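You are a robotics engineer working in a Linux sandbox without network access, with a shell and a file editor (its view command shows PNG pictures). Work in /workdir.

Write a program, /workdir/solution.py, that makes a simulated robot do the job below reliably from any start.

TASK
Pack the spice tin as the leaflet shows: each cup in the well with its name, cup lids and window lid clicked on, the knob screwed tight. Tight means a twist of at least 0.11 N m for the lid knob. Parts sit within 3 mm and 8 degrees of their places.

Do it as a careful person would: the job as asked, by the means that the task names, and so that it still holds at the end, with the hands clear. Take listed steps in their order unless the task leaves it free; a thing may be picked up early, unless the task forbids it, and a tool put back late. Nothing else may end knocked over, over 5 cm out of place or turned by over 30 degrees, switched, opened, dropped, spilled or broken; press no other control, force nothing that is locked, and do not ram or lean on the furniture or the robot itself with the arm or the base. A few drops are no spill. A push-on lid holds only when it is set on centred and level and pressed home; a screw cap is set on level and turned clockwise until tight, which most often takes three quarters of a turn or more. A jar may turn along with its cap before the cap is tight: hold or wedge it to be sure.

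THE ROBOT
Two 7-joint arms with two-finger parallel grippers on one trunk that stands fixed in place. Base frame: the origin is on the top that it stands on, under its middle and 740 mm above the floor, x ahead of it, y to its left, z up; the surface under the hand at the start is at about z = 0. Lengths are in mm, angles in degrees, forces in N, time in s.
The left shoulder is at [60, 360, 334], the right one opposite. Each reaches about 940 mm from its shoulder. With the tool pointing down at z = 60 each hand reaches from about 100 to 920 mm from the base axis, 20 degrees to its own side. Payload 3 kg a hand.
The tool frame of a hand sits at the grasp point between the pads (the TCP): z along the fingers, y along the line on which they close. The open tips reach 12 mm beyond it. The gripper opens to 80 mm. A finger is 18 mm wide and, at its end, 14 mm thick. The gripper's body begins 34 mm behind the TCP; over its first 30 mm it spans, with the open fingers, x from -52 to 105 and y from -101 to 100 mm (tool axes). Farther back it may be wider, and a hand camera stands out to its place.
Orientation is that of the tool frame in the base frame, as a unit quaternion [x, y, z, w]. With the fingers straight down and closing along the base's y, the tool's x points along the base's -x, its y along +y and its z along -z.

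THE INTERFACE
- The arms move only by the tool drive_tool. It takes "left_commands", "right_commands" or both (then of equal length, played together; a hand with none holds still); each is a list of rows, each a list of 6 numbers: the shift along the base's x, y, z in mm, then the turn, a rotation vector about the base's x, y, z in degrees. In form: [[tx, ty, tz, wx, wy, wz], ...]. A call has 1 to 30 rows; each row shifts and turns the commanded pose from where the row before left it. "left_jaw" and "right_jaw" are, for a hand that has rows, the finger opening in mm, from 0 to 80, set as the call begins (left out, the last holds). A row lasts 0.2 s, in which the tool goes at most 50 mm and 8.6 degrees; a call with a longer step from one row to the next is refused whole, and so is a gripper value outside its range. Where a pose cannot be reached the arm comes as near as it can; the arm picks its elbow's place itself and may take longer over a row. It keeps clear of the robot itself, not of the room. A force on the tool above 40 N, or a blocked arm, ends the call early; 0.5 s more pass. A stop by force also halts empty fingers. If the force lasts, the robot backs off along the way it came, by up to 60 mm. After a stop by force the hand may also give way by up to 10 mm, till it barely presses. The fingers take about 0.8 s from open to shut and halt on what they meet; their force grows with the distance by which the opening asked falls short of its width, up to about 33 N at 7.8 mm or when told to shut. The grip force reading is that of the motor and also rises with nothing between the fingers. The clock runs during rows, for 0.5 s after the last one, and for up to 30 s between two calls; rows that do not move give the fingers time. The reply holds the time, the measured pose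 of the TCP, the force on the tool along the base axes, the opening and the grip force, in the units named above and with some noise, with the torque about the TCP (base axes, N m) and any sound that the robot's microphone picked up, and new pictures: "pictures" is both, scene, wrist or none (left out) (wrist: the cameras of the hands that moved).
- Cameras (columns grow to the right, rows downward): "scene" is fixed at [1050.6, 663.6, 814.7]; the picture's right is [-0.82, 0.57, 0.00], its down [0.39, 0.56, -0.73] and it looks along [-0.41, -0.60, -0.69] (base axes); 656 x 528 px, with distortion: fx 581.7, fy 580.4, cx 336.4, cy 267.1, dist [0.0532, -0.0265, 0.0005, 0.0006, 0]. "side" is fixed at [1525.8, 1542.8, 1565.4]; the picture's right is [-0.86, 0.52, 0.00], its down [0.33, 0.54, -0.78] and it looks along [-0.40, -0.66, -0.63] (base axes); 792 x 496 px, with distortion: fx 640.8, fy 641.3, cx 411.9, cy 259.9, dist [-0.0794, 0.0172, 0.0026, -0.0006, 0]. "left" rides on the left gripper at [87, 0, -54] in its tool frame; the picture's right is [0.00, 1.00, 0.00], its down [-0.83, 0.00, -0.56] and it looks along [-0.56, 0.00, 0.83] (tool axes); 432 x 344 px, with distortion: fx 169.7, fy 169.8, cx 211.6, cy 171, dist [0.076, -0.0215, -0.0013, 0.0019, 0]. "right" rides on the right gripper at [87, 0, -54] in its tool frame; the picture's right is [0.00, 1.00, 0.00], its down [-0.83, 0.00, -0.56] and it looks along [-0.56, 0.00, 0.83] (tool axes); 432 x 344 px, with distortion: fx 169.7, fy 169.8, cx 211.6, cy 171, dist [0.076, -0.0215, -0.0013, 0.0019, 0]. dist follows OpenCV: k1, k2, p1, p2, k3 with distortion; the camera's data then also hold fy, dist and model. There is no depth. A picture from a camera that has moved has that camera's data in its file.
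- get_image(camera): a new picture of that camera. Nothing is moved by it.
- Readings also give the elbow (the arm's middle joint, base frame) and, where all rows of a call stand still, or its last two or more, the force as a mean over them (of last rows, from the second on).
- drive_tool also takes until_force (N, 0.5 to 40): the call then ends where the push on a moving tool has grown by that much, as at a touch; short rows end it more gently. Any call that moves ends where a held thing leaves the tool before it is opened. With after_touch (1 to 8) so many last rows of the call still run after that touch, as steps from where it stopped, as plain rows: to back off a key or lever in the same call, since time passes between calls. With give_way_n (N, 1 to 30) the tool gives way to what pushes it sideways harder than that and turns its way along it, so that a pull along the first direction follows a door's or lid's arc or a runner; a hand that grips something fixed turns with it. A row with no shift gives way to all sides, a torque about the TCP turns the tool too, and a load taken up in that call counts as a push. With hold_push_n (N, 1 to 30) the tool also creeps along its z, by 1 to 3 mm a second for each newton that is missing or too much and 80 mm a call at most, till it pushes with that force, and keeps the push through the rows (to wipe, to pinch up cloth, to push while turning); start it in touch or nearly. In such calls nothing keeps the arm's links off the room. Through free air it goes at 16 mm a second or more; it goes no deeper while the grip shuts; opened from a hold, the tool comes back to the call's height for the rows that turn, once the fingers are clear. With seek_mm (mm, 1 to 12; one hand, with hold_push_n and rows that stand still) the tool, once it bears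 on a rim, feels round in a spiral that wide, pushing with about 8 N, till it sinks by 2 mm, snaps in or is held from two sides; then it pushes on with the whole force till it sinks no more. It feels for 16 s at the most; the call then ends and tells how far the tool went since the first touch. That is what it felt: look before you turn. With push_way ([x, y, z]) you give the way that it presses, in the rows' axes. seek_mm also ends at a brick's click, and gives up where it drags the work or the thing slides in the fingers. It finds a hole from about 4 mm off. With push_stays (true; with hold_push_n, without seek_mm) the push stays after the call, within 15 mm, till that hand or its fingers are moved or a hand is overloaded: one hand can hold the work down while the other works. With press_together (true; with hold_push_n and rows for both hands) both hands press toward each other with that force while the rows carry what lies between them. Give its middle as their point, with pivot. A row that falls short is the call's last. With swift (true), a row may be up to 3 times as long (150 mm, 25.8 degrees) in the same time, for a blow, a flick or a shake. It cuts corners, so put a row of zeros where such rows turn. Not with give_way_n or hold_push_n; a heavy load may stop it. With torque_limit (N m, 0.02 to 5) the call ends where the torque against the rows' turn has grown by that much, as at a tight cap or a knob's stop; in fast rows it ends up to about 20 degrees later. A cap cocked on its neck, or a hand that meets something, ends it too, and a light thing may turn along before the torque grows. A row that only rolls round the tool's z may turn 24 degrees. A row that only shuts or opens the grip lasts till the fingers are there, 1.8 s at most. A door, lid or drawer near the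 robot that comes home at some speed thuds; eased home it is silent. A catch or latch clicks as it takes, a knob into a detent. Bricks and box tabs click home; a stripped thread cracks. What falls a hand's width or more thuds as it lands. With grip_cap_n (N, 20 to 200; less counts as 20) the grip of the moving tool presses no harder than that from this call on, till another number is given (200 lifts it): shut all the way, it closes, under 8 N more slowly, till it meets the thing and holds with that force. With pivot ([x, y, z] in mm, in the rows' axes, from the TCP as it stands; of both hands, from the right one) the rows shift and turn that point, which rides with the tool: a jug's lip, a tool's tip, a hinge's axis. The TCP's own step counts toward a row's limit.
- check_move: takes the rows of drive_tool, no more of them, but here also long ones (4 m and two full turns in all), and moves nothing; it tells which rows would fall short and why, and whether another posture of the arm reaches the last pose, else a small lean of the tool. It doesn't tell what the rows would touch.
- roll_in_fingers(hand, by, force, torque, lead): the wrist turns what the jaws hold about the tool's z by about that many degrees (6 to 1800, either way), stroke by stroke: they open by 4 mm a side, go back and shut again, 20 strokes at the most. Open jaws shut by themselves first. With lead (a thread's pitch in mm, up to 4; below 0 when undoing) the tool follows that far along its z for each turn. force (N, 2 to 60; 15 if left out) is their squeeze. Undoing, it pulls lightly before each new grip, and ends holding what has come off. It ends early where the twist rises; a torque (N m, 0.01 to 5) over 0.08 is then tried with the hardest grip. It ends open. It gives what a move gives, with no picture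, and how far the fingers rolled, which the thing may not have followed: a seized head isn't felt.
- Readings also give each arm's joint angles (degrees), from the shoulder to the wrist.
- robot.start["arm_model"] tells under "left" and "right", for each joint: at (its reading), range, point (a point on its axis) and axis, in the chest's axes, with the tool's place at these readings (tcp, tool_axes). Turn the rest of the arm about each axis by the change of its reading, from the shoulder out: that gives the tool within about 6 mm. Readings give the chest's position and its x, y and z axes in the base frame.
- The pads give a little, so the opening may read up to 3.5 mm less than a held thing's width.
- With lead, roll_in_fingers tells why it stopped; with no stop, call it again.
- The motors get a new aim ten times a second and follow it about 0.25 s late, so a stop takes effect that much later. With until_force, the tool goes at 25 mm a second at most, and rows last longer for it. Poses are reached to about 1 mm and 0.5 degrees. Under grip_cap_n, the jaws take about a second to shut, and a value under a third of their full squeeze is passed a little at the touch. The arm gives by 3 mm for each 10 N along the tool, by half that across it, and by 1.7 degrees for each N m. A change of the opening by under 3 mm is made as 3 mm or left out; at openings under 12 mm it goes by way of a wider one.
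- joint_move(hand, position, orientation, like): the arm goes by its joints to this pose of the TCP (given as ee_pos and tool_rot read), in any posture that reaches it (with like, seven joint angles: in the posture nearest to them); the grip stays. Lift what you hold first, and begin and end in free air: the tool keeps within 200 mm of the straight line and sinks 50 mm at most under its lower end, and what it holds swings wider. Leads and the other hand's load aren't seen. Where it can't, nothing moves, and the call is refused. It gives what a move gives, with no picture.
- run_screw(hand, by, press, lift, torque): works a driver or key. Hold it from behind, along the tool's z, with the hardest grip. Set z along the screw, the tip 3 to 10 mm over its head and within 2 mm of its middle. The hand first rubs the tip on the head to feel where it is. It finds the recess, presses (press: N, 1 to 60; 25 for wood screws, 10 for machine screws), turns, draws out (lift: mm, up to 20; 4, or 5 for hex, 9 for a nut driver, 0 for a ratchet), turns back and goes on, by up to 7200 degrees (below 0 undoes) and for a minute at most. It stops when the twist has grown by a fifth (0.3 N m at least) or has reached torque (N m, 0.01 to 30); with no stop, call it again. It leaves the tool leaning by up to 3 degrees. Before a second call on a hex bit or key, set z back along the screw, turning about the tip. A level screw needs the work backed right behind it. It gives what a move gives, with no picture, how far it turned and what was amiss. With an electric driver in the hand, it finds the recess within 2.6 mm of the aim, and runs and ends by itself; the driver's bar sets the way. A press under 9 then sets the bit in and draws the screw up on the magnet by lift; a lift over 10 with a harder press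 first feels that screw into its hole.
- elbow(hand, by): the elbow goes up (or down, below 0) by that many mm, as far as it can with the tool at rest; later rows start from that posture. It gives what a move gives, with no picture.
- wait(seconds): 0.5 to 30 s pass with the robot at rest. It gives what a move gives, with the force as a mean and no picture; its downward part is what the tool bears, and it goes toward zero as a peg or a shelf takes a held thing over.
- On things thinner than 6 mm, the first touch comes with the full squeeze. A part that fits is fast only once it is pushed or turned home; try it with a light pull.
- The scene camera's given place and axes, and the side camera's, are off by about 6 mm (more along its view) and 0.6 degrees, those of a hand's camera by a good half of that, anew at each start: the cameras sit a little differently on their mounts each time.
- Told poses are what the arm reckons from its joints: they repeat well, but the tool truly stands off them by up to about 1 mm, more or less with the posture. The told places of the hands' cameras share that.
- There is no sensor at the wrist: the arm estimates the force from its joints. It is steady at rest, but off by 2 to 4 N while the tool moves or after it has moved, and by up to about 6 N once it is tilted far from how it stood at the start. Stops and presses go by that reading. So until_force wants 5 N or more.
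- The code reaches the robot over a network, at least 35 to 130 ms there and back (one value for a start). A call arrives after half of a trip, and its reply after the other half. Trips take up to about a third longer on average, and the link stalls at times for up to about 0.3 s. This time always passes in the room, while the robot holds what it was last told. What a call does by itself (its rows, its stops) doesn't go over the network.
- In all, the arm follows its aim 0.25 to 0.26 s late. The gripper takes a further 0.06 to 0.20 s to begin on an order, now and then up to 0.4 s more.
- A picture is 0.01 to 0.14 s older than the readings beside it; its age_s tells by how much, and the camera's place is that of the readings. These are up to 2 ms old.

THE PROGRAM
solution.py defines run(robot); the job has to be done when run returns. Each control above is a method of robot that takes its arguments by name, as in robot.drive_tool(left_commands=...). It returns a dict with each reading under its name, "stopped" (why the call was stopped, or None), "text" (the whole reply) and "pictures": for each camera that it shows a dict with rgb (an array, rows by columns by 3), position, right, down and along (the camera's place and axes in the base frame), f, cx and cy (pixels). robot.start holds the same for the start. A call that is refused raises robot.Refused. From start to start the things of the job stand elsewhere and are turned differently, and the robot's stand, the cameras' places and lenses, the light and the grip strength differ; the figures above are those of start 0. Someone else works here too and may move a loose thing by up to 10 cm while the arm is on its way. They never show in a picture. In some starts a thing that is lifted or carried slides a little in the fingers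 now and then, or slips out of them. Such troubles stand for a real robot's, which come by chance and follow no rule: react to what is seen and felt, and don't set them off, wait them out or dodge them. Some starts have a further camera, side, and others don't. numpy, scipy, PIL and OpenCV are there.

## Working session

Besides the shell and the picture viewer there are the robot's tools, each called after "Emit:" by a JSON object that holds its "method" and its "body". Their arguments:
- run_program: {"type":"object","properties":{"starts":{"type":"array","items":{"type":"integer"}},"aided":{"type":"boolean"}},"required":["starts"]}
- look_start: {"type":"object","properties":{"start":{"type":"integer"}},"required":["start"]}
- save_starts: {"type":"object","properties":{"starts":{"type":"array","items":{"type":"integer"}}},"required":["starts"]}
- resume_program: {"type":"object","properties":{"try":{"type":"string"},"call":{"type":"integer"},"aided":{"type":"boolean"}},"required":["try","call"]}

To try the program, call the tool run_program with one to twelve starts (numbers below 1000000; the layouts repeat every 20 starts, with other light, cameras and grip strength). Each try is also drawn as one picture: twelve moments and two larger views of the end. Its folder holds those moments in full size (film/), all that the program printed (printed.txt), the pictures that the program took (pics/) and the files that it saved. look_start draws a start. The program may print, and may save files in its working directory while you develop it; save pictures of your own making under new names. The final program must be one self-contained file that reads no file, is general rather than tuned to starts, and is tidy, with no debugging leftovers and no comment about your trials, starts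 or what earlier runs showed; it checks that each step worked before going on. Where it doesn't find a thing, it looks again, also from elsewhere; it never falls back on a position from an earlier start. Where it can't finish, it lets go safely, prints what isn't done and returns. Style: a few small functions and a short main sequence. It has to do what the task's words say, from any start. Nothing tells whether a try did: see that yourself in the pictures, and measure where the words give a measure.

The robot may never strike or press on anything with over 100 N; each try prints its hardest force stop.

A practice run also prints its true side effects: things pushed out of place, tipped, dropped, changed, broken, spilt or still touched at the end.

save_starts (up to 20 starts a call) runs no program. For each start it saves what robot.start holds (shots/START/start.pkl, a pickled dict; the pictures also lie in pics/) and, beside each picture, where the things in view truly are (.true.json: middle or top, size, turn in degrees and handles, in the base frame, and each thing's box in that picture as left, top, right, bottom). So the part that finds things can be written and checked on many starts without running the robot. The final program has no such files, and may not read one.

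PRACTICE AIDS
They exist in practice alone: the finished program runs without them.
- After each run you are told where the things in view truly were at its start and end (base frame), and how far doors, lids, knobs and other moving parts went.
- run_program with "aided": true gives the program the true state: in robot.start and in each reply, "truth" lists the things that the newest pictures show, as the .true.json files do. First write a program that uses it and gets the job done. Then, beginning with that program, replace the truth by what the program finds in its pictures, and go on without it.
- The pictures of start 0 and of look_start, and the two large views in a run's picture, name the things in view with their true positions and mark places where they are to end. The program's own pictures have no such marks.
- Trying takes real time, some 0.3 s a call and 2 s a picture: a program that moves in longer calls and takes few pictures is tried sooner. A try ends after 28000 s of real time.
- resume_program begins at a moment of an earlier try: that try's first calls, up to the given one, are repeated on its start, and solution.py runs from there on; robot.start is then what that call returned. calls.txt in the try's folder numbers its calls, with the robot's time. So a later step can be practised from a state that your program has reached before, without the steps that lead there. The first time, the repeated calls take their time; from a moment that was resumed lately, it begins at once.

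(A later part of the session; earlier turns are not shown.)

View /workdir/dev/m1.png

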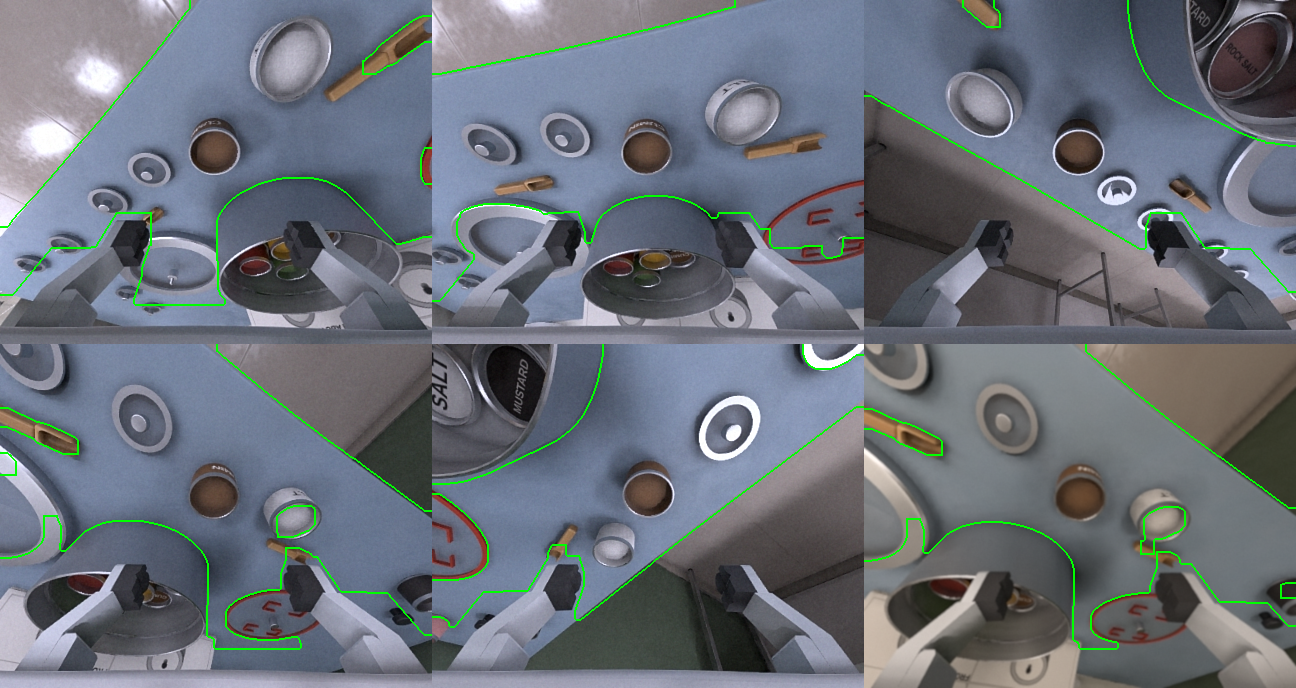

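```bash
cd /workdir && wc -l src/*.py && cat build.sh && cat src/a_vision.py
```

```text
  363 src/a_vision.py
   94 src/b_tin.py
  285 src/c_parts.py
  185 src/d_arm.py
  245 src/e_bench.py
  616 src/f_steps.py
 1788 total
#!/bin/sh
# dev build: ./build.sh ; final build: ./build.sh final
cd /workdir
if [ "$1" = final ]; then cat src/*.py | grep -v '#DBG' > solution.py; else cat src/*.py dev/wrap.py > solution.py; fi
python3 -m py_compile solution.py && wc -l solution.py
"""Packs the spice tin: cups, cup lids, inner lid, scoops, window lid, knob.

Lengths are in mm, angles in degrees, forces in N. A pose is a 4 x 4 matrix in the base frame; a part's
origin is the middle of its underside.
"""
from dataclasses import dataclass
from functools import cached_property
from itertools import chain, product

import cv2
import numpy as np
from scipy.optimize import least_squares
from scipy.spatial.transform import Rotation


class Trouble(Exception):
    """A step did not work."""


class OutOfReach(Trouble):
    """An arm did not get to a pose."""


class Astray(Trouble):
    """A part has left the fingers and is not known to sit where it should."""

    def __init__(self, arm, thing):
        super().__init__(f"the {thing.kind.name} has gone astray")
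        self.arm, self.thing = arm, thing


# ---------------------------------------------------------------- geometry

def pose(position, yaw=0.0):
    matrix = np.eye(4)
    matrix[:3, :3] = Rotation.from_euler("z", yaw, degrees=True).as_matrix()
    matrix[:len(position), 3] = position
    return matrix


def rolled(position, tilt):
    return nudged(pose(position), [0, 0, 0, tilt, 0, 0])


def nudged(matrix, change):
    """The pose shifted by change[:3] and turned about its origin by change[3:], in base axes."""
    result = matrix.copy()
    result[:3, 3] += change[:3]
    if len(change) > 3:
        result[:3, :3] = Rotation.from_rotvec(change[3:6], degrees=True).as_matrix() @ matrix[:3, :3]
    return result


def raised(matrix, z):
    return nudged(matrix, [0, 0, z - matrix[2, 3]])


def carry(matrix, points):
    return points @ matrix[:3, :3].T + matrix[:3, 3]


def heading(vector):
    return np.degrees(np.arctan2(vector[1], vector[0]))


def yaw_of(matrix):
    return heading(matrix[:, 0])


def tilt_of(matrix):
    return np.degrees(np.arccos(min(1.0, abs(matrix[2, 2]))))


def along(yaw):
    return np.array([np.cos(np.radians(yaw)), np.sin(np.radians(yaw))])


def wrap(angle, period=360):
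    return (angle + period / 2) % period - period / 2


def apart(a, b):
    """The level distance between two poses."""
    return np.linalg.norm(a[:2, 3] - b[:2, 3])


# ---------------------------------------------------------------- outlines
# An outline has one row a point: x, y, z, the level normal that leads off the material, from which side
# it is seen (a top edge from behind, a foot from in front, a mark from any), and how it looks (any edge,
# a thin bright line, or the border of wood).

TOP, MARK, FOOT = -1, 0, 1
EDGE, BRIGHT, WOOD = 0, 1, 2


def circle(radius, z, sort=TOP, look=EDGE, middle=(0, 0)):
    """A round edge; a negative radius is the edge of a hole."""
    count = int(np.clip(3 * abs(radius), 36, 200))
    out = along(np.arange(count) * 360 / count).T
    return np.c_[out * abs(radius) + middle, np.full(count, z), out * np.sign(radius),
                 np.tile([sort, look], (count, 1))]


def line(start, end, z, sort=TOP, look=EDGE, spacing=1.5):
    """A straight edge with the material on its left."""
    way = np.subtract(end, start, dtype=float)
    count = max(3, int(np.linalg.norm(way) / spacing))
    points = start + way * ((np.arange(count) + 0.5) / count)[:, None]
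    normal = np.array([way[1], -way[0]]) / np.linalg.norm(way)
    return np.c_[points, np.tile([z, *normal, sort, look], (count, 1))]


def mirrored(outline, axis):
    twin = outline.copy()
    twin[:, [axis, axis + 3]] *= -1
    return np.vstack([outline, twin])


def moved(outline, where):
    return np.c_[carry(where, outline[:, :3]), outline[:, 3:5] @ where[:2, :2].T, outline[:, 5:]]


def drum(where, radius, height):
    """Points round an upright cylinder at a pose."""
    return carry(where, np.vstack([circle(radius, 0), circle(radius, height)])[:, :3])


# ---------------------------------------------------------------- pictures

class View:
    """A picture of a hand's camera, with the camera's place corrected by the error of its mount."""

    def __init__(self, picture, tool, opening, mount):
        self.picture, self.tool = picture, tool
        self.lens = np.array([picture["f"], picture["fy"]])
        self.middle = np.array([picture["cx"], picture["cy"]])
        self.remount(mount)
        self.rgb = picture["rgb"].astype(np.float32)
        smooth = cv2.GaussianBlur(self.rgb, (0, 0), 0.7)
        self.slopes = [cv2.Sobel(smooth, -1, 1 - axis, axis, scale=1 / 8) for axis in (0, 1)]
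        self.grey, self.yellow = smooth.mean(2), -tint(cv2.GaussianBlur(self.rgb, (0, 0), 1.2))[..., 1]
        self.grain = 1.5 * np.percentile(np.linalg.norm(self.slopes[0], axis=2), 40) + 0.3
        self.free = np.zeros(self.rgb.shape[:2], np.uint8)
        self.free[3:-40, 3:-3] = 1
        for side in (-1, 1):
            for depth, thick, half in (((13.5, -10), 15.5, 10.5), ((-8, -30), 32, 13)):
                corners = [(x, side * (opening / 2 + y), z) for x in (-half, half) for y in (-1, thick) for z in depth]
                self.hide(carry(tool, np.array(corners)))

    def remount(self, mount):
        told = Rotation.from_matrix(np.array([self.picture[axis] for axis in ("right", "down", "along")]).T)
        self.eye = self.picture["position"] + told.apply(mount[:3])
        self.axes = (told * Rotation.from_rotvec(mount[3:], degrees=True)).as_matrix()
        return self

    def hide(self, points):
        """Leaves out the part of the picture that the body around these points covers."""
        points = points[(points - self.eye) @ self.axes[:, 2] > 15]
        if len(points):
            cv2.fillConvexPoly(self.free, cv2.convexHull(self.project(points).round().astype(np.int32)), 0)

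    def project(self, points):
        seen = (points - self.eye) @ self.axes
        x, y = (seen[..., axis] / np.maximum(seen[..., 2], 1.0) for axis in (0, 1))
        k1, k2, p1, p2, k3 = self.picture["dist"]
        r2 = np.minimum(x * x + y * y, 3.2)
        gain = 1 + r2 * (k1 + r2 * (k2 + r2 * k3))
        bent = [x * gain + 2 * p1 * x * y + p2 * (r2 + 2 * x * x), y * gain + p1 * (r2 + 2 * y * y) + 2 * p2 * x * y]
        return np.clip(np.stack(bent, -1) * self.lens + self.middle, -9000, 9000)

    def shows(self, points):
        return sample(self.free, self.project(points)) > 0

    def colours(self, points):
        return sample(self.rgb, self.project(points))

    def crossing(self, points, z):
        """Where the lines of sight to the points pass the height z."""
        share = (z - points[..., 2:]) / (self.eye[2] - points[..., 2:])
        return (points + share * (self.eye - points))[..., :2]

    def ground(self, z, step):
        """A level grid at height z over the part of the table that the picture shows well."""
        height = self.eye[2] - z
        middle = self.eye[:2] + 0.7 * height * self.axes[:2, 2]
        ticks = np.arange(-1.3 * height - 20, 1.3 * height + 20, step)
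        x, y = np.meshgrid(middle[0] + ticks, middle[1] + ticks)
        return np.dstack([x, y, np.full_like(x, z)])

    @cached_property
    def table_distance(self):
        """For each pixel, how far it lies outside the bluish table top and the things amid it."""
        colour = tint(cv2.GaussianBlur(self.rgb, (0, 0), 2))
        blueness = colour[..., 1] - 0.5 * colour[..., 0]
        table = (blueness > np.percentile(blueness[self.free > 0], 75) - 0.14) & (self.free > 0)
        table = cv2.morphologyEx(table.astype(np.uint8), cv2.MORPH_OPEN, np.ones((5, 5)))
        borders = cv2.findContours(table, cv2.RETR_EXTERNAL, cv2.CHAIN_APPROX_SIMPLE)[0]
        table = cv2.drawContours(0 * table, [border for border in borders if cv2.contourArea(border) > 2000], -1, 1, -1)
        table = cv2.morphologyEx(table, cv2.MORPH_CLOSE, np.ones((15, 15)))
        return cv2.distanceTransform(1 - table, cv2.DIST_L2, 3)

    def off_table(self, points):
        """Zero where the table is seen behind a point, so that nothing tall stands there; else up to 60."""
        return np.where(self.shows(points), np.minimum(sample(self.table_distance, self.project(points)), 60), 60)

    @cached_property
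    def edge_ways(self):
        """For each pixel, the way that the edges near it run, as the cosine and sine of twice their angle."""
        du, dv = self.slopes
        weight = self.free / ((du * du + dv * dv).sum(2) + (3 * self.grain) ** 2)
        return cv2.GaussianBlur(np.dstack([(dv * dv - du * du).sum(2), -2 * (du * dv).sum(2)]) * weight[..., None], (0, 0), 1.2)

    def edginess(self, outline, places, axes):
        """For many poses at once, a rough measure of how well an outline runs along the picture's edges."""
        def turned(vectors):
            return (axes @ vectors.T).transpose(0, 2, 1).astype(np.float32)

        points, normals = turned(outline[:, :3]) + places[:, None], turned(outline[:, 3:6] * [1, 1, 0])
        pixels = self.project(points)
        run = self.project(points + turned(np.cross([0, 0, 1], outline[:, 3:6]))) - pixels
        angle = 2 * np.arctan2(run[..., 1], run[..., 0])
        seen = ((self.eye - points) * normals).sum(-1) * outline[:, 5] >= 0
        way = np.vstack([sample(self.edge_ways, part) for part in np.array_split(pixels, 4)])
        return ((way[..., 0] * np.cos(angle) + way[..., 1] * np.sin(angle)) * seen).sum(1) / seen.sum(1)

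    def slant(self, point):
        return np.linalg.norm(point[:2] - self.eye[:2]) / (self.eye[2] - point[2])


def sample(image, pixels):
    grid = np.atleast_2d(pixels).astype(np.float32)
    grid = grid.reshape(-1, grid.shape[-2], 2)
    return cv2.remap(image, grid, None, cv2.INTER_LINEAR).reshape(pixels.shape[:-1] + image.shape[2:])


def find_rings(view, radii, z, least=0.4, step=1.5):
    """The places, each with its score, where the picture shows concentric level circles of these radii."""
    grid = view.ground(z, step)
    shown = cv2.erode(view.shows(grid).astype(np.float32), np.ones((3, 3)))
    pixels = view.project(grid)
    pixels_x, pixels_y = np.gradient(pixels, axis=1), np.gradient(pixels, axis=0)
    du, dv = (sample(slope, pixels) for slope in view.slopes)
    gx, gy = (du * way[..., :1] + dv * way[..., 1:] for way in (pixels_x, pixels_y))
    sharp = (du * du + dv * dv).sum(2)
    weight = shown * sharp / (sharp + (2 * view.grain) ** 2) / ((gx * gx + gy * gy).sum(2) + 1e-6)
    ticks = np.arange(-int(max(radii) / step) - 3, int(max(radii) / step) + 4) * step
    x, y = np.meshgrid(ticks, ticks)
    band = sum(np.exp(-((np.hypot(x, y) - radius) / step) ** 2) / radius for radius in radii)
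    band, angle = band / band.sum(), 2 * np.arctan2(y, x)

    def swept(field, kernel):
        return cv2.filter2D(field.astype(np.float32), -1, kernel.astype(np.float32), borderType=cv2.BORDER_CONSTANT)

    score = swept((gx * gx - gy * gy).sum(2) * weight, band * np.cos(angle))
    score += swept(2 * (gx * gy).sum(2) * weight, band * np.sin(angle))
    score /= np.maximum(swept(shown, band), 0.8 if max(radii) < 50 else 0.45)
    peaks = (score > least) & (score == cv2.dilate(score, np.ones((17, 17))))
    return sorted(zip(score[peaks], map(tuple, grid[peaks][:, :2])), reverse=True)


def find_edges(view, points, normals, looks, reach):
    """For each outline point: the edge or line nearest to it in the picture, its direction, and if there is one."""
    pixels = view.project(points)
    run, out = (view.project(points + way) - pixels for way in (np.cross([0, 0, 0.2], normals), normals))
    across = np.c_[run[:, 1], -run[:, 0]] / (np.linalg.norm(run, axis=1)[:, None] + 1e-9)
    across *= np.where((out * across).sum(1) < 0, -1, 1)[:, None]
    spread = np.maximum(reach * (out * across).sum(1), 0.8)
    ticks = np.linspace(-2.5, 2.5, 41)
    probes = pixels[:, None] + across[:, None] * (spread[:, None] * ticks)[..., None]

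    def profile(image, shift=0.0):
        return sample(image, probes + shift * across[:, None])

    (du, dv), nu, nv = map(profile, view.slopes), across[:, None, :1], across[:, None, 1:]
    step = np.sqrt(np.maximum(((du * nu + dv * nv) ** 2 - (du * nv - dv * nu) ** 2).sum(2), 0))
    inner, middle, outer = (profile(view.grey, shift) for shift in (-2.5, 0, 2.5))
    ridge = (middle - (inner + outer) / 2) * (middle > np.maximum(inner, outer))
    strength = cv2.GaussianBlur(np.where(looks[:, None] == BRIGHT, ridge, step), (7, 1), 1.2)
    inner, outer = (profile(view.yellow, shift) for shift in (-3, 3))
    likely = (strength > 1.7 * view.grain) & ((looks[:, None] != WOOD) | (inner > np.maximum(outer + 0.08, 0.2)))
    likely &= (strength >= np.roll(strength, 1, 1)) & (strength > np.roll(strength, -1, 1))
    merit = (likely * np.sqrt(strength) * np.exp(-ticks ** 2 / 2))[:, 1:-1]
    rows, best = np.arange(len(points)), merit.argmax(1) + 1
    before, peak, after = (strength[rows, best + offset] for offset in (-1, 0, 1))
    fine = np.clip((before - after) / (2 * (before - 2 * peak + after) - 1e-9), -0.5, 0.5)
    return pixels + across * (spread * (ticks[best] + fine / 8))[:, None], across, merit.max(1) > 0


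def in_sight(view, outline, where):
    """The points of an outline at a pose that this view shows as clean edges."""
    points, normals = carry(where, outline[:, :3]), outline[:, 3:5] @ where[:3, :2].T
    toward = view.eye - points
    facing = (toward * normals).sum(1) / np.abs(toward @ where[:3, 2])
    keep = view.shows(points) & (facing * outline[:, 5] > -0.04)
    return outline[keep], points[keep], normals[keep]


def adjust(scene, spreads, reaches):
    """Finds the changes for which the outlines of scene(changes) lie on the edges of their pictures.

    scene gives a list of (view, outline, pose); spreads say how large each change may well be.
    Returns the changes and the share of the outlines' points that met an edge.
    """
    spreads, change, quality = np.array(spreads, float), np.zeros(len(spreads)), 0.0
    for reach in reaches:
        marks, count = [], 0
        for view, outline, where in scene(change):
            least = len(outline) / 4
            outline, points, normals = in_sight(view, outline, where)
            count += max(len(points), least)
            pixels, across, found = find_edges(view, points, normals, outline[:, 6], reach) if len(points) else [points] * 3
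            marks.append([values[found] for values in (outline[:, :3], pixels, across)] if len(points) else None)
        if sum(len(mark[0]) for mark in marks if mark) < 12:
            return change, 0.0

        def misses(scaled):
            return np.concatenate([((view.project(carry(where, mark[0])) - mark[1]) * mark[2]).sum(1)
                                   for (view, _, where), mark in zip(scene(scaled * spreads), marks) if mark])

        def robust(scaled):
            miss, soft = misses(scaled), max(0.35, 0.5 * reach)
            return np.r_[np.sign(miss) * soft * np.sqrt(np.log1p((miss / soft) ** 2)), 0.7 * scaled]

        scaled = least_squares(robust, change / spreads, method="lm", xtol=1e-4, ftol=1e-4).x
        change, quality = scaled * spreads, (np.abs(misses(scaled)) < 0.8).sum() / count
    return change, quality


def fit(views, outline, guess, spreads=(5, 5, 0, 0, 0, 0), reaches=(2, 1.2, 0.8, 0.8)):
    """The pose near guess at which the outline lies on the pictures' edges, and how well it does.

    spreads say how far it may well be shifted along its own axes and turned about them.
    """
    loose = np.nonzero(spreads)[0]

    def changed(change):
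        full = np.zeros(6)
        full[loose] = change
        return guess @ nudged(np.eye(4), full)

    change, quality = adjust(lambda change: [(view, outline, changed(change)) for view in views],
                             np.take(spreads, loose), reaches)
    return changed(change), quality


def around(guess, shift):
    return [guess] + [guess @ pose(shift * along(way)) for way in (0, 90, 180, 270)]


def best_fit(views, outlines, guesses, *how):
    """The best fit of any of the outlines from any of the guesses; a later one must be clearly better."""
    return first_of_the_best([fit(views, outline, guess, *how) for guess in guesses for outline in outlines])


def first_of_the_best(fits):
    most = max(quality for _, quality in fits)
    return next(result for result in fits if result[1] > most - 0.04)


def tint(rgb):
    """Red and blue against green, and a fifth of the brightness, as logarithms."""
    logs = np.log(rgb + 4.0) - np.log(132)
    return np.stack([logs[..., 0] - logs[..., 1], logs[..., 2] - logs[..., 1], logs.mean(-1) / 5], -1)
```

```bash
cd /workdir && cat src/b_tin.py
```

```text
# ---------------------------------------------------------------- the tin

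SPICES = {"turmeric": (0.29, -1.10, -0.08), "chilli": (0.87, -0.18, -0.18), "mint": (-0.21, -0.52, -0.14),
          "cumin": (0.30, -0.36, -0.14), "salt": (0.02, -0.03, 0.04), "mustard": (0.07, -0.05, -0.24),
          "rock salt": (0.33, -0.05, -0.08)}
WELLS = dict(zip(SPICES, [np.zeros(2)] + [66 * along(60 * place) for place in range(6)]))
TIN_RADIUS, TIN_RIM, TIN_LEDGE, TIN_FLOOR, WELL_TOP = 107.0, 82.0, 58.0, 4.0, 12.0
TIN_OUTLINE = circle(105.2, TIN_RIM, MARK, BRIGHT)


def well_pose(tin, name, z=TIN_FLOOR):
    return tin @ pose([*WELLS[name], z])


def seen_inside(view, tin, outline):
    """The part of an outline in the tin that its wall does not hide."""
    passing = view.crossing(carry(tin, outline[:, :3]), TIN_RIM)
    return outline[np.linalg.norm(passing - tin[:2, 3], axis=1) < TIN_RADIUS - 4]


def label_outline(view, tin, filled=()):
    """The edges of the labels, but for what the wells' rings and the cups hide."""
    labels = np.vstack([circle(24.8, TIN_FLOOR, MARK, EDGE, middle) for middle in WELLS.values()])
    points = carry(tin, labels[:, :3])

    def off_wells(z, names):
        return np.array([np.linalg.norm(view.crossing(points, z) - well_pose(tin, name)[:2, 3], axis=1)
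                         for name in names]).reshape(-1, len(points)).min(0, initial=99)

    clear = (off_wells(WELL_TOP + 1, SPICES) < 26.5) & (off_wells(20, filled) > 28) & (off_wells(40, filled) > 28)
    return seen_inside(view, tin, labels[clear])


def find_open_tin(view, filled=(), step=2.0):
    """The pose at which the colours of the labels, or of the cups on them, are seen best, or None."""
    grid, margin = view.ground(TIN_FLOOR, step), 34
    ticks = np.arange(-13, 14) * step
    disc = (np.hypot(*np.meshgrid(ticks, ticks)) < 24).astype(np.float32)
    likeness = {}
    for name, colour in SPICES.items():
        points = grid + [0, 0, 30 * (name in filled)]
        miss = np.linalg.norm(tint(view.colours(points)) - colour, axis=-1)
        alike = (np.exp(-(miss / 0.25) ** 2) * view.shows(points)).astype(np.float32)
        likeness[name] = np.pad(cv2.filter2D(alike, -1, disc / disc.sum()), margin)
    size, best = len(grid), (1.8, None)
    for yaw in range(0, 360, 3):
        match = 0
        for name in SPICES:
            column, row = np.round(well_pose(pose([0, 0], yaw), name)[:2, 3] / step).astype(int) + margin
            match = match + likeness[name][row:row + size, column:column + size]
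        if match.max() > best[0]:
            best = match.max(), pose(grid.reshape(-1, 3)[match.argmax(), :2], yaw)
    return best[1]


def sight_labels(view):
    """The pose of the empty tin as a camera with an unknown error sees it, or None."""
    tin = find_open_tin(view)
    if tin is None:
        return None
    ray = (view.eye - tin[:3, 3]) / view.eye[2]
    guesses = [nudged(tin, ray * rise) for rise in (0, -4.5, 4.5, -9, 9)]
    tin, quality = best_fit([view], [label_outline(view, tin)], guesses, (5, 5, 4, 0, 0, 4), (2, 1.5, 1, 1))
    return tin if quality > 0.7 else None


def calibrate(views):
    """The error of a camera's mount and the tin's pose, from views of the empty tin from several sides."""
    middles = np.array([[*middle, TIN_FLOOR] for middle in WELLS.values()])
    sightings = [(view, tin, view.project(carry(tin, middles)))
                 for view in views if (tin := sight_labels(view)) is not None]
    if len(sightings) < 3:
        raise Trouble("the tin's labels were not seen from enough sides")
    first = pose(sightings[0][1][:2, 3], yaw_of(sightings[0][1]))
    spreads = np.array([4, 4, 4, 0.4, 0.4, 0.4, 20, 20, 5])

    def tin_at(values):
        return nudged(first, [values[6], values[7], 0, 0, 0, values[8]])

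    def misses(values):
        return np.concatenate([(view.remount(values[:6]).project(carry(tin_at(values), middles)) - pixels).ravel()
                               for view, _, pixels in sightings] + [values / spreads])

    rough = least_squares(misses, np.zeros(9), loss="soft_l1").x
    labels = [label_outline(view.remount(rough[:6]), tin_at(rough)) for view, _, _ in sightings]
    change, quality = adjust(lambda change: [(view.remount((rough + change)[:6]), outline, tin_at(rough + change))
                                             for (view, _, _), outline in zip(sightings, labels)],
                             spreads, (1.5, 1, 0.8, 0.8))
    if quality < 0.6:
        raise Trouble("the views of the tin do not agree")
    trace('calibrated', (rough + change)[:6], quality, len(sightings))  #DBG
    return (rough + change)[:6], tin_at(rough + change)
```

```bash
cd /workdir && cat src/c_parts.py
```

```text
# ---------------------------------------------------------------- the loose parts

@dataclass(eq=False)
class Kind:
    name: str
    outlines: list  # the ways it may look; the last one is how it looks between the fingers
    rings: tuple    # the radii of the circles that it is found by, and their height
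    body: list      # the upright cylinders that it fills: x, y, radius, height
    grip: tuple     # where the TCP takes it, in its own axes
    width: float    # what the hand reads when it holds it
    opening: float  # the opening with which the hand comes
    hover: float    # the height of the TCP from which it and its place are looked at
    round: bool = True

    @property
    def tops(self):
        """The ways it may look in the tin, where a well hides the foot of a cup."""
        return CUP_RIMS if self is CUP else self.outlines

    @property
    def radius(self):
        return max(np.hypot(x, y) + radius for x, y, radius, _ in self.body)

    @property
    def height(self):
        return max(height for *_, height in self.body)


CRADLE_OFFSET, INNER_PLATE, CUP_LID_SEAT, WINDOW_SEAT = 48.0, 4.0, 30.3, 72.0
KNOB_START, KNOB_THREAD, KNOB_PITCH, KNOB_TWIST = 30.7, 1400.0, 1.0, 0.2
HOLLOW = 0.28  # how much darker than its handle the open bowl of a scoop looks at the least
BODY_OVER_RIM, WINDOW_TOP, STUD_FOOT = 49.5, 86.7, WINDOW_SEAT + KNOB_START

CUP_RIMS = [np.vstack([circle(25, 35.7, TOP, BRIGHT), circle(25, 33, FOOT, BRIGHT)]),
            np.vstack([circle(-24.2, 35.6, MARK), circle(25.7, 35), circle(25.9, 30.3, FOOT)])]
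CRADLE = mirrored(mirrored(np.vstack([
    line((42.8, 0), (42.8, 13), 8.9), line((42, 13.45), (16, 13.45), 8.9),
    line((16, 10.6), (39, 10.6), 8.9), line((39.9, 10), (39.9, 0), 8.9)]), 0), 1)
CRADLES = mirrored(moved(CRADLE, pose([0, CRADLE_OFFSET])), 1)
CRADLE_ENDS = [(x, side * CRADLE_OFFSET, 14, 9) for x in (-30, 30) for side in (-1, 1)]
SCOOP_OUTLINE = mirrored(np.vstack([
    line((36.9, 0), (36.9, 4), 12.3, TOP, WOOD, 0.4), line((37.6, 0), (37.6, 4), 1.2, FOOT, WOOD, 0.4),
    line((34, 5.7), (-3, 5.7), 10.6, TOP, WOOD), line((34, 5.9), (-3, 5.9), 2, FOOT, WOOD),
    line((-10, 8.8), (-33, 8.8), 9.5, TOP, WOOD), line((-12, 8.9), (-30, 8.9), 2.4, FOOT, WOOD),
    line((-37.9, 3.5), (-37.9, 0), 2.7, MARK, WOOD, 0.4),
    line((-33, 6.9), (-16, 6.9), 12.8), line((-11.3, 4), (-11.3, 0), 13, FOOT, EDGE, 0.8)]), 1)

CUP = Kind("cup", [np.vstack([rim, circle(26.2, 4, FOOT)]) for rim in CUP_RIMS],
           ((25.8, 23.8), 34), [(0, 0, 26, 36)], (0, 0, 40.5), 51, 68, 135)
CUP_LID = Kind("cup lid", [np.vstack([circle(26.2, 9, MARK), circle(-20.3, 9, MARK), circle(6.4, 19.3)])],
               ((26.2, 20.3), 9), [(0, 0, 26, 9), (0, 0, 7, 20)], (0, 0, 23), 12.5, 30, 135)
INNER_LID = Kind("inner lid", [np.vstack([circle(102.8, 4.2), circle(-95.9, 4.2, MARK), CRADLES])],
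                 ((102.8, 95.9), 4), [(0, 0, 103, 5), (0, 0, 9, 19), *CRADLE_ENDS], (0, 0, 18.5), 16.8, 36, 145, round=False)
SCOOP = Kind("scoop", [SCOOP_OUTLINE], None,
             [(x, 0, 10, 13) for x in (-29, -15, 0, 15, 29)], (4.5, 0, 14.5), 10.9, 30, 125, round=False)
WINDOW_LID = Kind("window lid", [np.vstack([circle(107.7, 14.7), circle(-84.7, 14.7, MARK)])],
                  ((107.7, 84.7), 14.7), [(0, 0, 108, 15), (0, 0, 10, 40)], (0, 0, 29), 19.1, 40, 155)
KNOB = Kind("knob", [np.vstack([circle(14.6, 21.7), circle(14.6, 13.7, FOOT)])],
            ((14.6,), 20), [(0, 0, 15, 24)], (0, 0, 22), 28.4, 48, 155)
KINDS = CUP, CUP_LID, INNER_LID, SCOOP, WINDOW_LID, KNOB
LOOSE_FITS = CUP, INNER_LID, SCOOP


@dataclass(eq=False)
class Thing:
    kind: Kind
    name: str
    pose: np.ndarray
    score: float = 1.0


def cradles_yaw(view, lid):
    """The inner lid's pose, turned to where its red cradles are seen."""
    walls = np.c_[CRADLES[:, :2] - 1.5 * CRADLES[:, 3:5], CRADLES[:, 2]]
    points = np.array([carry(lid @ pose([0, 0], yaw), walls) for yaw in range(180)])
    redness = np.clip(tint(view.colours(points))[..., 0], 0, 0.6) * view.shows(points)
    return lid @ pose([0, 0], redness.mean(1).argmax())


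def find_scoops(view, z=0):
    """The poses of slim wooden things of a scoop's length; x leads from the bowl to the handle."""
    grid = view.ground(z + 8, 1.0)
    colour = tint(view.colours(grid))
    wood = (colour[..., 0] - colour[..., 1] > 0.38) & (colour[..., 1] < -0.15) & view.shows(grid)
    count, blobs, stats, _ = cv2.connectedComponentsWithStats(wood.astype(np.uint8))
    for blob in range(1, count):
        if 600 < stats[blob, cv2.CC_STAT_AREA] < 2400:
            points = grid[blobs == blob][:, :2]
            way = np.linalg.svd(points - points.mean(0), full_matrices=False)[2]
            length, width = ((points - points.mean(0)) @ way.T).T
            if 66 < np.ptp(length) < 92 and np.ptp(width) < 34:
                middle = (length.min() + length.max()) / 2
                ends = [width[(np.abs(length - middle - side * 20) < 10)].std() for side in (-1, 1)]
                yield pose([*(points.mean(0) + middle * way[0]), z], heading(way[0] * np.sign(ends[0] - ends[1])))


def candidates(view, kind):
    """Rough poses on the table, each with a score, at which a thing of this kind may stand."""
    if kind is SCOOP:
        return [(0.9, guess) for guess in find_scoops(view)]
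    found = [(score, pose(middle)) for score, middle in find_rings(view, *kind.rings, least=0.5)[:12]]
    return [(score, cradles_yaw(view, guess)) for score, guess in found] if kind is INNER_LID else found


def colour_of(view, where, radius, z):
    return np.median(tint(view.colours(drum(where @ pose([0, 0, z]), radius, 0))), 0)


def spice_of(view, cup):
    colour = colour_of(view, cup, 9, 33)
    return min(SPICES, key=lambda name: np.linalg.norm(colour - SPICES[name]))


def is_dark(view, knob):
    return colour_of(view, knob, 8, 22)[2] < colour_of(view, knob, 32, 0)[2] - 0.07


def distinct(things):
    """Of things that overlap, the one seen best."""
    kept = []
    for thing in sorted(things, key=lambda thing: -thing.score - 0.2 * (thing.kind is not KNOB)):
        reaches = [10 if item.kind is SCOOP else 0.8 * item.kind.radius for item in [thing] + kept]
        if all(apart(thing.pose, other.pose) > reaches[0] + reach for other, reach in zip(kept, reaches[1:])):
            kept.append(thing)
    return kept


def locate(view, kind, guess, outlines=None):
    """The level pose near guess at which the picture shows a part, and how well it does."""
    guesses = [guess @ pose([shift, 0]) for shift in ((0, -4, 4) if kind is SCOOP else (0,))]
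    return best_fit([view], outlines or kind.outlines, guesses, (4, 4, 0, 0, 0, 4 * (not kind.round)))


def locate_freely(views, kind, guesses):
    """The pose near the guesses, at any height and tilt, at which several pictures show a part."""
    return best_fit(views, kind.tops, guesses, (4, 4, 4, 6, 6, 4 * (not kind.round)))


def search(views, kind, near, others, count=60000):
    """Looks for a part that has fallen near a pose and may lie aslant; the parts at the other poses are not it."""
    random = np.random.default_rng(0)
    outline = kind.tops[-1][::len(kind.tops[-1]) // 40]

    def vacant(places):
        taken = np.reshape([other[:3, 3] for other in others], (-1, 3))
        return np.linalg.norm(places[..., None, :] - taken, axis=-1).min(-1, initial=99) > 14

    def best_of(places, turns, keep):
        upright = turns.as_matrix()[:, 2, 2]
        lowest = places[:, 2] - (kind is not SCOOP) * 0.8 * kind.radius * np.sqrt(np.maximum(1 - upright ** 2, 0))
        possible = vacant(places) & (lowest > -3) & (upright > 0.7)
        places, turns = places[possible], turns[possible]
        order = np.argsort(-sum(view.edginess(outline, places, turns.as_matrix()) for view in views))[:keep]
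        return places[order], turns[order]

    def drawn():
        places = np.c_[random.normal(near[:2, 3], 35, (count, 2)), random.uniform(-2, 95, count)]
        tipping = np.c_[random.normal(0, 1, (count, 2)) * random.choice([2, 8, 18], (count, 1)), np.zeros(count)]
        spin = Rotation.from_euler("z", random.uniform(0, 360, count), degrees=True)
        return places, Rotation.from_rotvec(tipping, degrees=True) * spin

    found = [near]
    for _ in range(8):
        places, turns = best_of(*drawn(), 150)
        for spread in (4, 3, 2, 1.5, 1, 0.7):
            picks = np.arange(40 * len(places)) % len(places)
            shakes = random.normal(0, spread, (len(picks), 6)) * (np.arange(len(picks)) >= len(places))[:, None]
            twists = Rotation.from_rotvec(shakes[:, 3:] / kind.radius)
            places, turns = best_of(places[picks] + shakes[:, :3], twists * turns[picks], 100)
        found.append(nudged(pose(places[0]), [0, 0, 0, *turns[0].as_rotvec(degrees=True)]))
    fits = [locate_freely(views, kind, [guess]) for guess in found]
    return first_of_the_best([(where, quality * vacant(where[:3, 3])) for where, quality in fits])


def find_things(view, known=()):
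    """The loose parts that stand on the table in a picture; the known ones are tried at their places, too."""
    things = []
    for kind in KINDS:
        for score, guess in candidates(view, kind) + [(0.7, thing.pose) for thing in known if thing.kind is kind]:
            slant = view.slant(guess[:3, 3])
            on_table = (view.off_table(drum(guess, kind.radius + 8, 0)) == 0).mean() > 0.25
            if slant > 1.15 or not on_table or kind is KNOB and not is_dark(view, guess):
                continue
            where, quality = locate(view, kind, guess)
            if quality > 0.5 and score + quality > 1.25:
                name = spice_of(view, where) if kind is CUP else kind.name
                things.append(Thing(kind, name, where, (score + quality) / 2 - 0.1 * slant))
    return distinct(things)


# ---------------------------------------------------------------- parts that have tipped over

def turned_piece(*edges):
    return np.vstack([circle(radius, z)[::2] for radius, z in edges])[:, :3]


def block(*sides):
    return np.array(list(product(*sides)), float)


# The convex pieces of the small parts, each with how far it shows the part's own colour.
PIECES = {
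    CUP: [(turned_piece((24, 0)), 0), (turned_piece((25, 0), (26.2, 4)), 0.3), (turned_piece((26.2, 4), (26.2, 30.3)), 1),
          (turned_piece((26, 30.3), (25.7, 36)), 0.3), (turned_piece((23, 36)), 1)],
    SCOOP: [(block((-37, -10), (-8.8, 8.8), (0, 12.8)), 1), (block((-10, 37.5), (-5.8, 5.8), (0, 12.3)), 1)],
    KNOB: [(turned_piece((8.5, 0), (8.5, 11)), 1), (turned_piece((8.5, 11), (14.6, 13.7), (14.6, 21.7)), 1)]}
RESTING_TILTS = {CUP: (0, 65, 90, 180), SCOOP: (0, 90, 180, 270), KNOB: (0, 66, 90, 180)}
COLOURS = {**SPICES, "scoop": (0.35, -0.42, 0.03), "knob": (0, 0, -0.25)}


def lowest_point(kind, where):
    return min(carry(where, points)[:, 2].min() for points, _ in PIECES[kind])


def hollowness(views, scoop):
    """How much darker than the handle a scoop's bowl looks in the pictures that face its open side."""
    def brightness(view, xs):
        return np.percentile(5 * tint(view.colours(carry(scoop, block(xs, (-3, 0, 3), (12.3,)))))[:, 2], 30)

    ways = [view.eye - scoop[:3, 3] for view in views]
    facing = [view for view, way in zip(views, ways) if way @ scoop[:3, 2] > 0.25 * np.linalg.norm(way)]
    return np.mean([brightness(view, (0, 8, 16, 24)) - brightness(view, (-28, -24, -20, -16)) for view in facing] or [HOLLOW])


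def likeness(colours, usual, thing):
    """How far each colour leads from the usual one to that of a part, and not elsewhere, from 0 to 1."""
    way = COLOURS[thing.name] - usual
    share = ((colours - usual) * way).sum(-1) / np.maximum((way * way).sum(-1), 0.03)
    stray = np.linalg.norm(colours - usual - np.clip(share, 0, 2)[..., None] * way, axis=-1)
    return (np.clip(share / 0.7, 0, 1) * np.exp(-(stray / 0.45) ** 2)).astype(np.float32)


def patches(view, thing, z):
    """The middles of the patches at a height that have about the colour and the size of a part."""
    grid, size = view.ground(z, 1.0), 2 * thing.kind.radius + thing.kind.height
    colours = view.colours(grid)
    usual = cv2.medianBlur(colours.astype(np.uint8), 2 * int(0.8 * size) + 1)
    alike = ((likeness(tint(colours), tint(usual), thing) > 0.55) & view.shows(grid)).astype(np.uint8)
    count, blobs, stats, _ = cv2.connectedComponentsWithStats(cv2.morphologyEx(alike, cv2.MORPH_OPEN, np.ones((7, 7))))
    return [grid[blobs == blob][:, :2].mean(0) for blob in range(1, count)
            if stats[blob, cv2.CC_STAT_AREA] > 350 and stats[blob, 2:4].max() < size]


def tipped_pose(views, thing, spot, floors, window):
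    """The pose, within a window round a spot and on one of the floors, in which a part fits the pictures best."""
    kind, half = thing.kind, int(1.25 * thing.kind.radius) + 12
    ticks = np.arange(-half - window, half + window)

    def sharp(image):
        return cv2.GaussianBlur(image, (0, 0), 0.8) - cv2.GaussianBlur(image, (0, 0), 2.8)

    def seen(view, grid):
        colours, shown, table = tint(view.colours(grid)), view.shows(grid), view.off_table(grid) == 0
        return sharp(likeness(colours, np.median(colours[table if table.sum() > shown.sum() / 2 else shown], 0), thing))

    def shape(view, where, level):
        image, toward = np.zeros((2 * half, 2 * half), np.uint8), (view.eye - where[:3, 3]) @ where[:3, :3]
        for points, shade in sorted(PIECES[kind], key=lambda piece: piece[0].mean(0) @ toward):
            corners = 8 * (view.crossing(carry(where, points), level) - spot + half)
            cv2.fillConvexPoly(image, cv2.convexHull(corners.astype(np.int32)), 255 * shade, cv2.LINE_AA, 3)
        return sharp(image.astype(np.float32))

    fits = []
    for floor in floors:
        level = floor + kind.height / 2
        grid = np.dstack([*np.meshgrid(spot[0] + ticks, spot[1] + ticks), np.full((len(ticks),) * 2, level)])
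        images = [seen(view, grid) for view in views]
        for tilt, yaw in product(RESTING_TILTS[kind], range(0, 360, 6)):
            if kind.round and tilt % 180 == 0 and (yaw or len(floors) > 1):
                continue
            where = pose(spot, yaw) @ rolled([0, 0, 0], tilt) @ pose([0, 0, -kind.height / 2])
            where[2, 3] += floor - lowest_point(kind, where)
            match = np.mean([cv2.matchTemplate(image, shape(view, where, level), cv2.TM_CCORR_NORMED)
                             for view, image in zip(views, images)], axis=0)
            _, quality, _, corner = cv2.minMaxLoc(match)
            fits.append((nudged(where, [*(np.array(corner) - window), 0]), quality))
    if kind is SCOOP:
        fits = [(where, quality * (1 + min(hollowness(views, where), 0.8) / 2)) for where, quality in fits]
    _LAST_FITS[:] = fits  #DBG
    where, quality = max(fits, key=lambda result: result[1])
    middle = carry(where, np.array([0, 0, kind.height / 2]))[:2]
    return (where, quality) if window <= 20 else tipped_pose(views, thing, middle, floors, 20)
_LAST_FITS = []  #DBG
```

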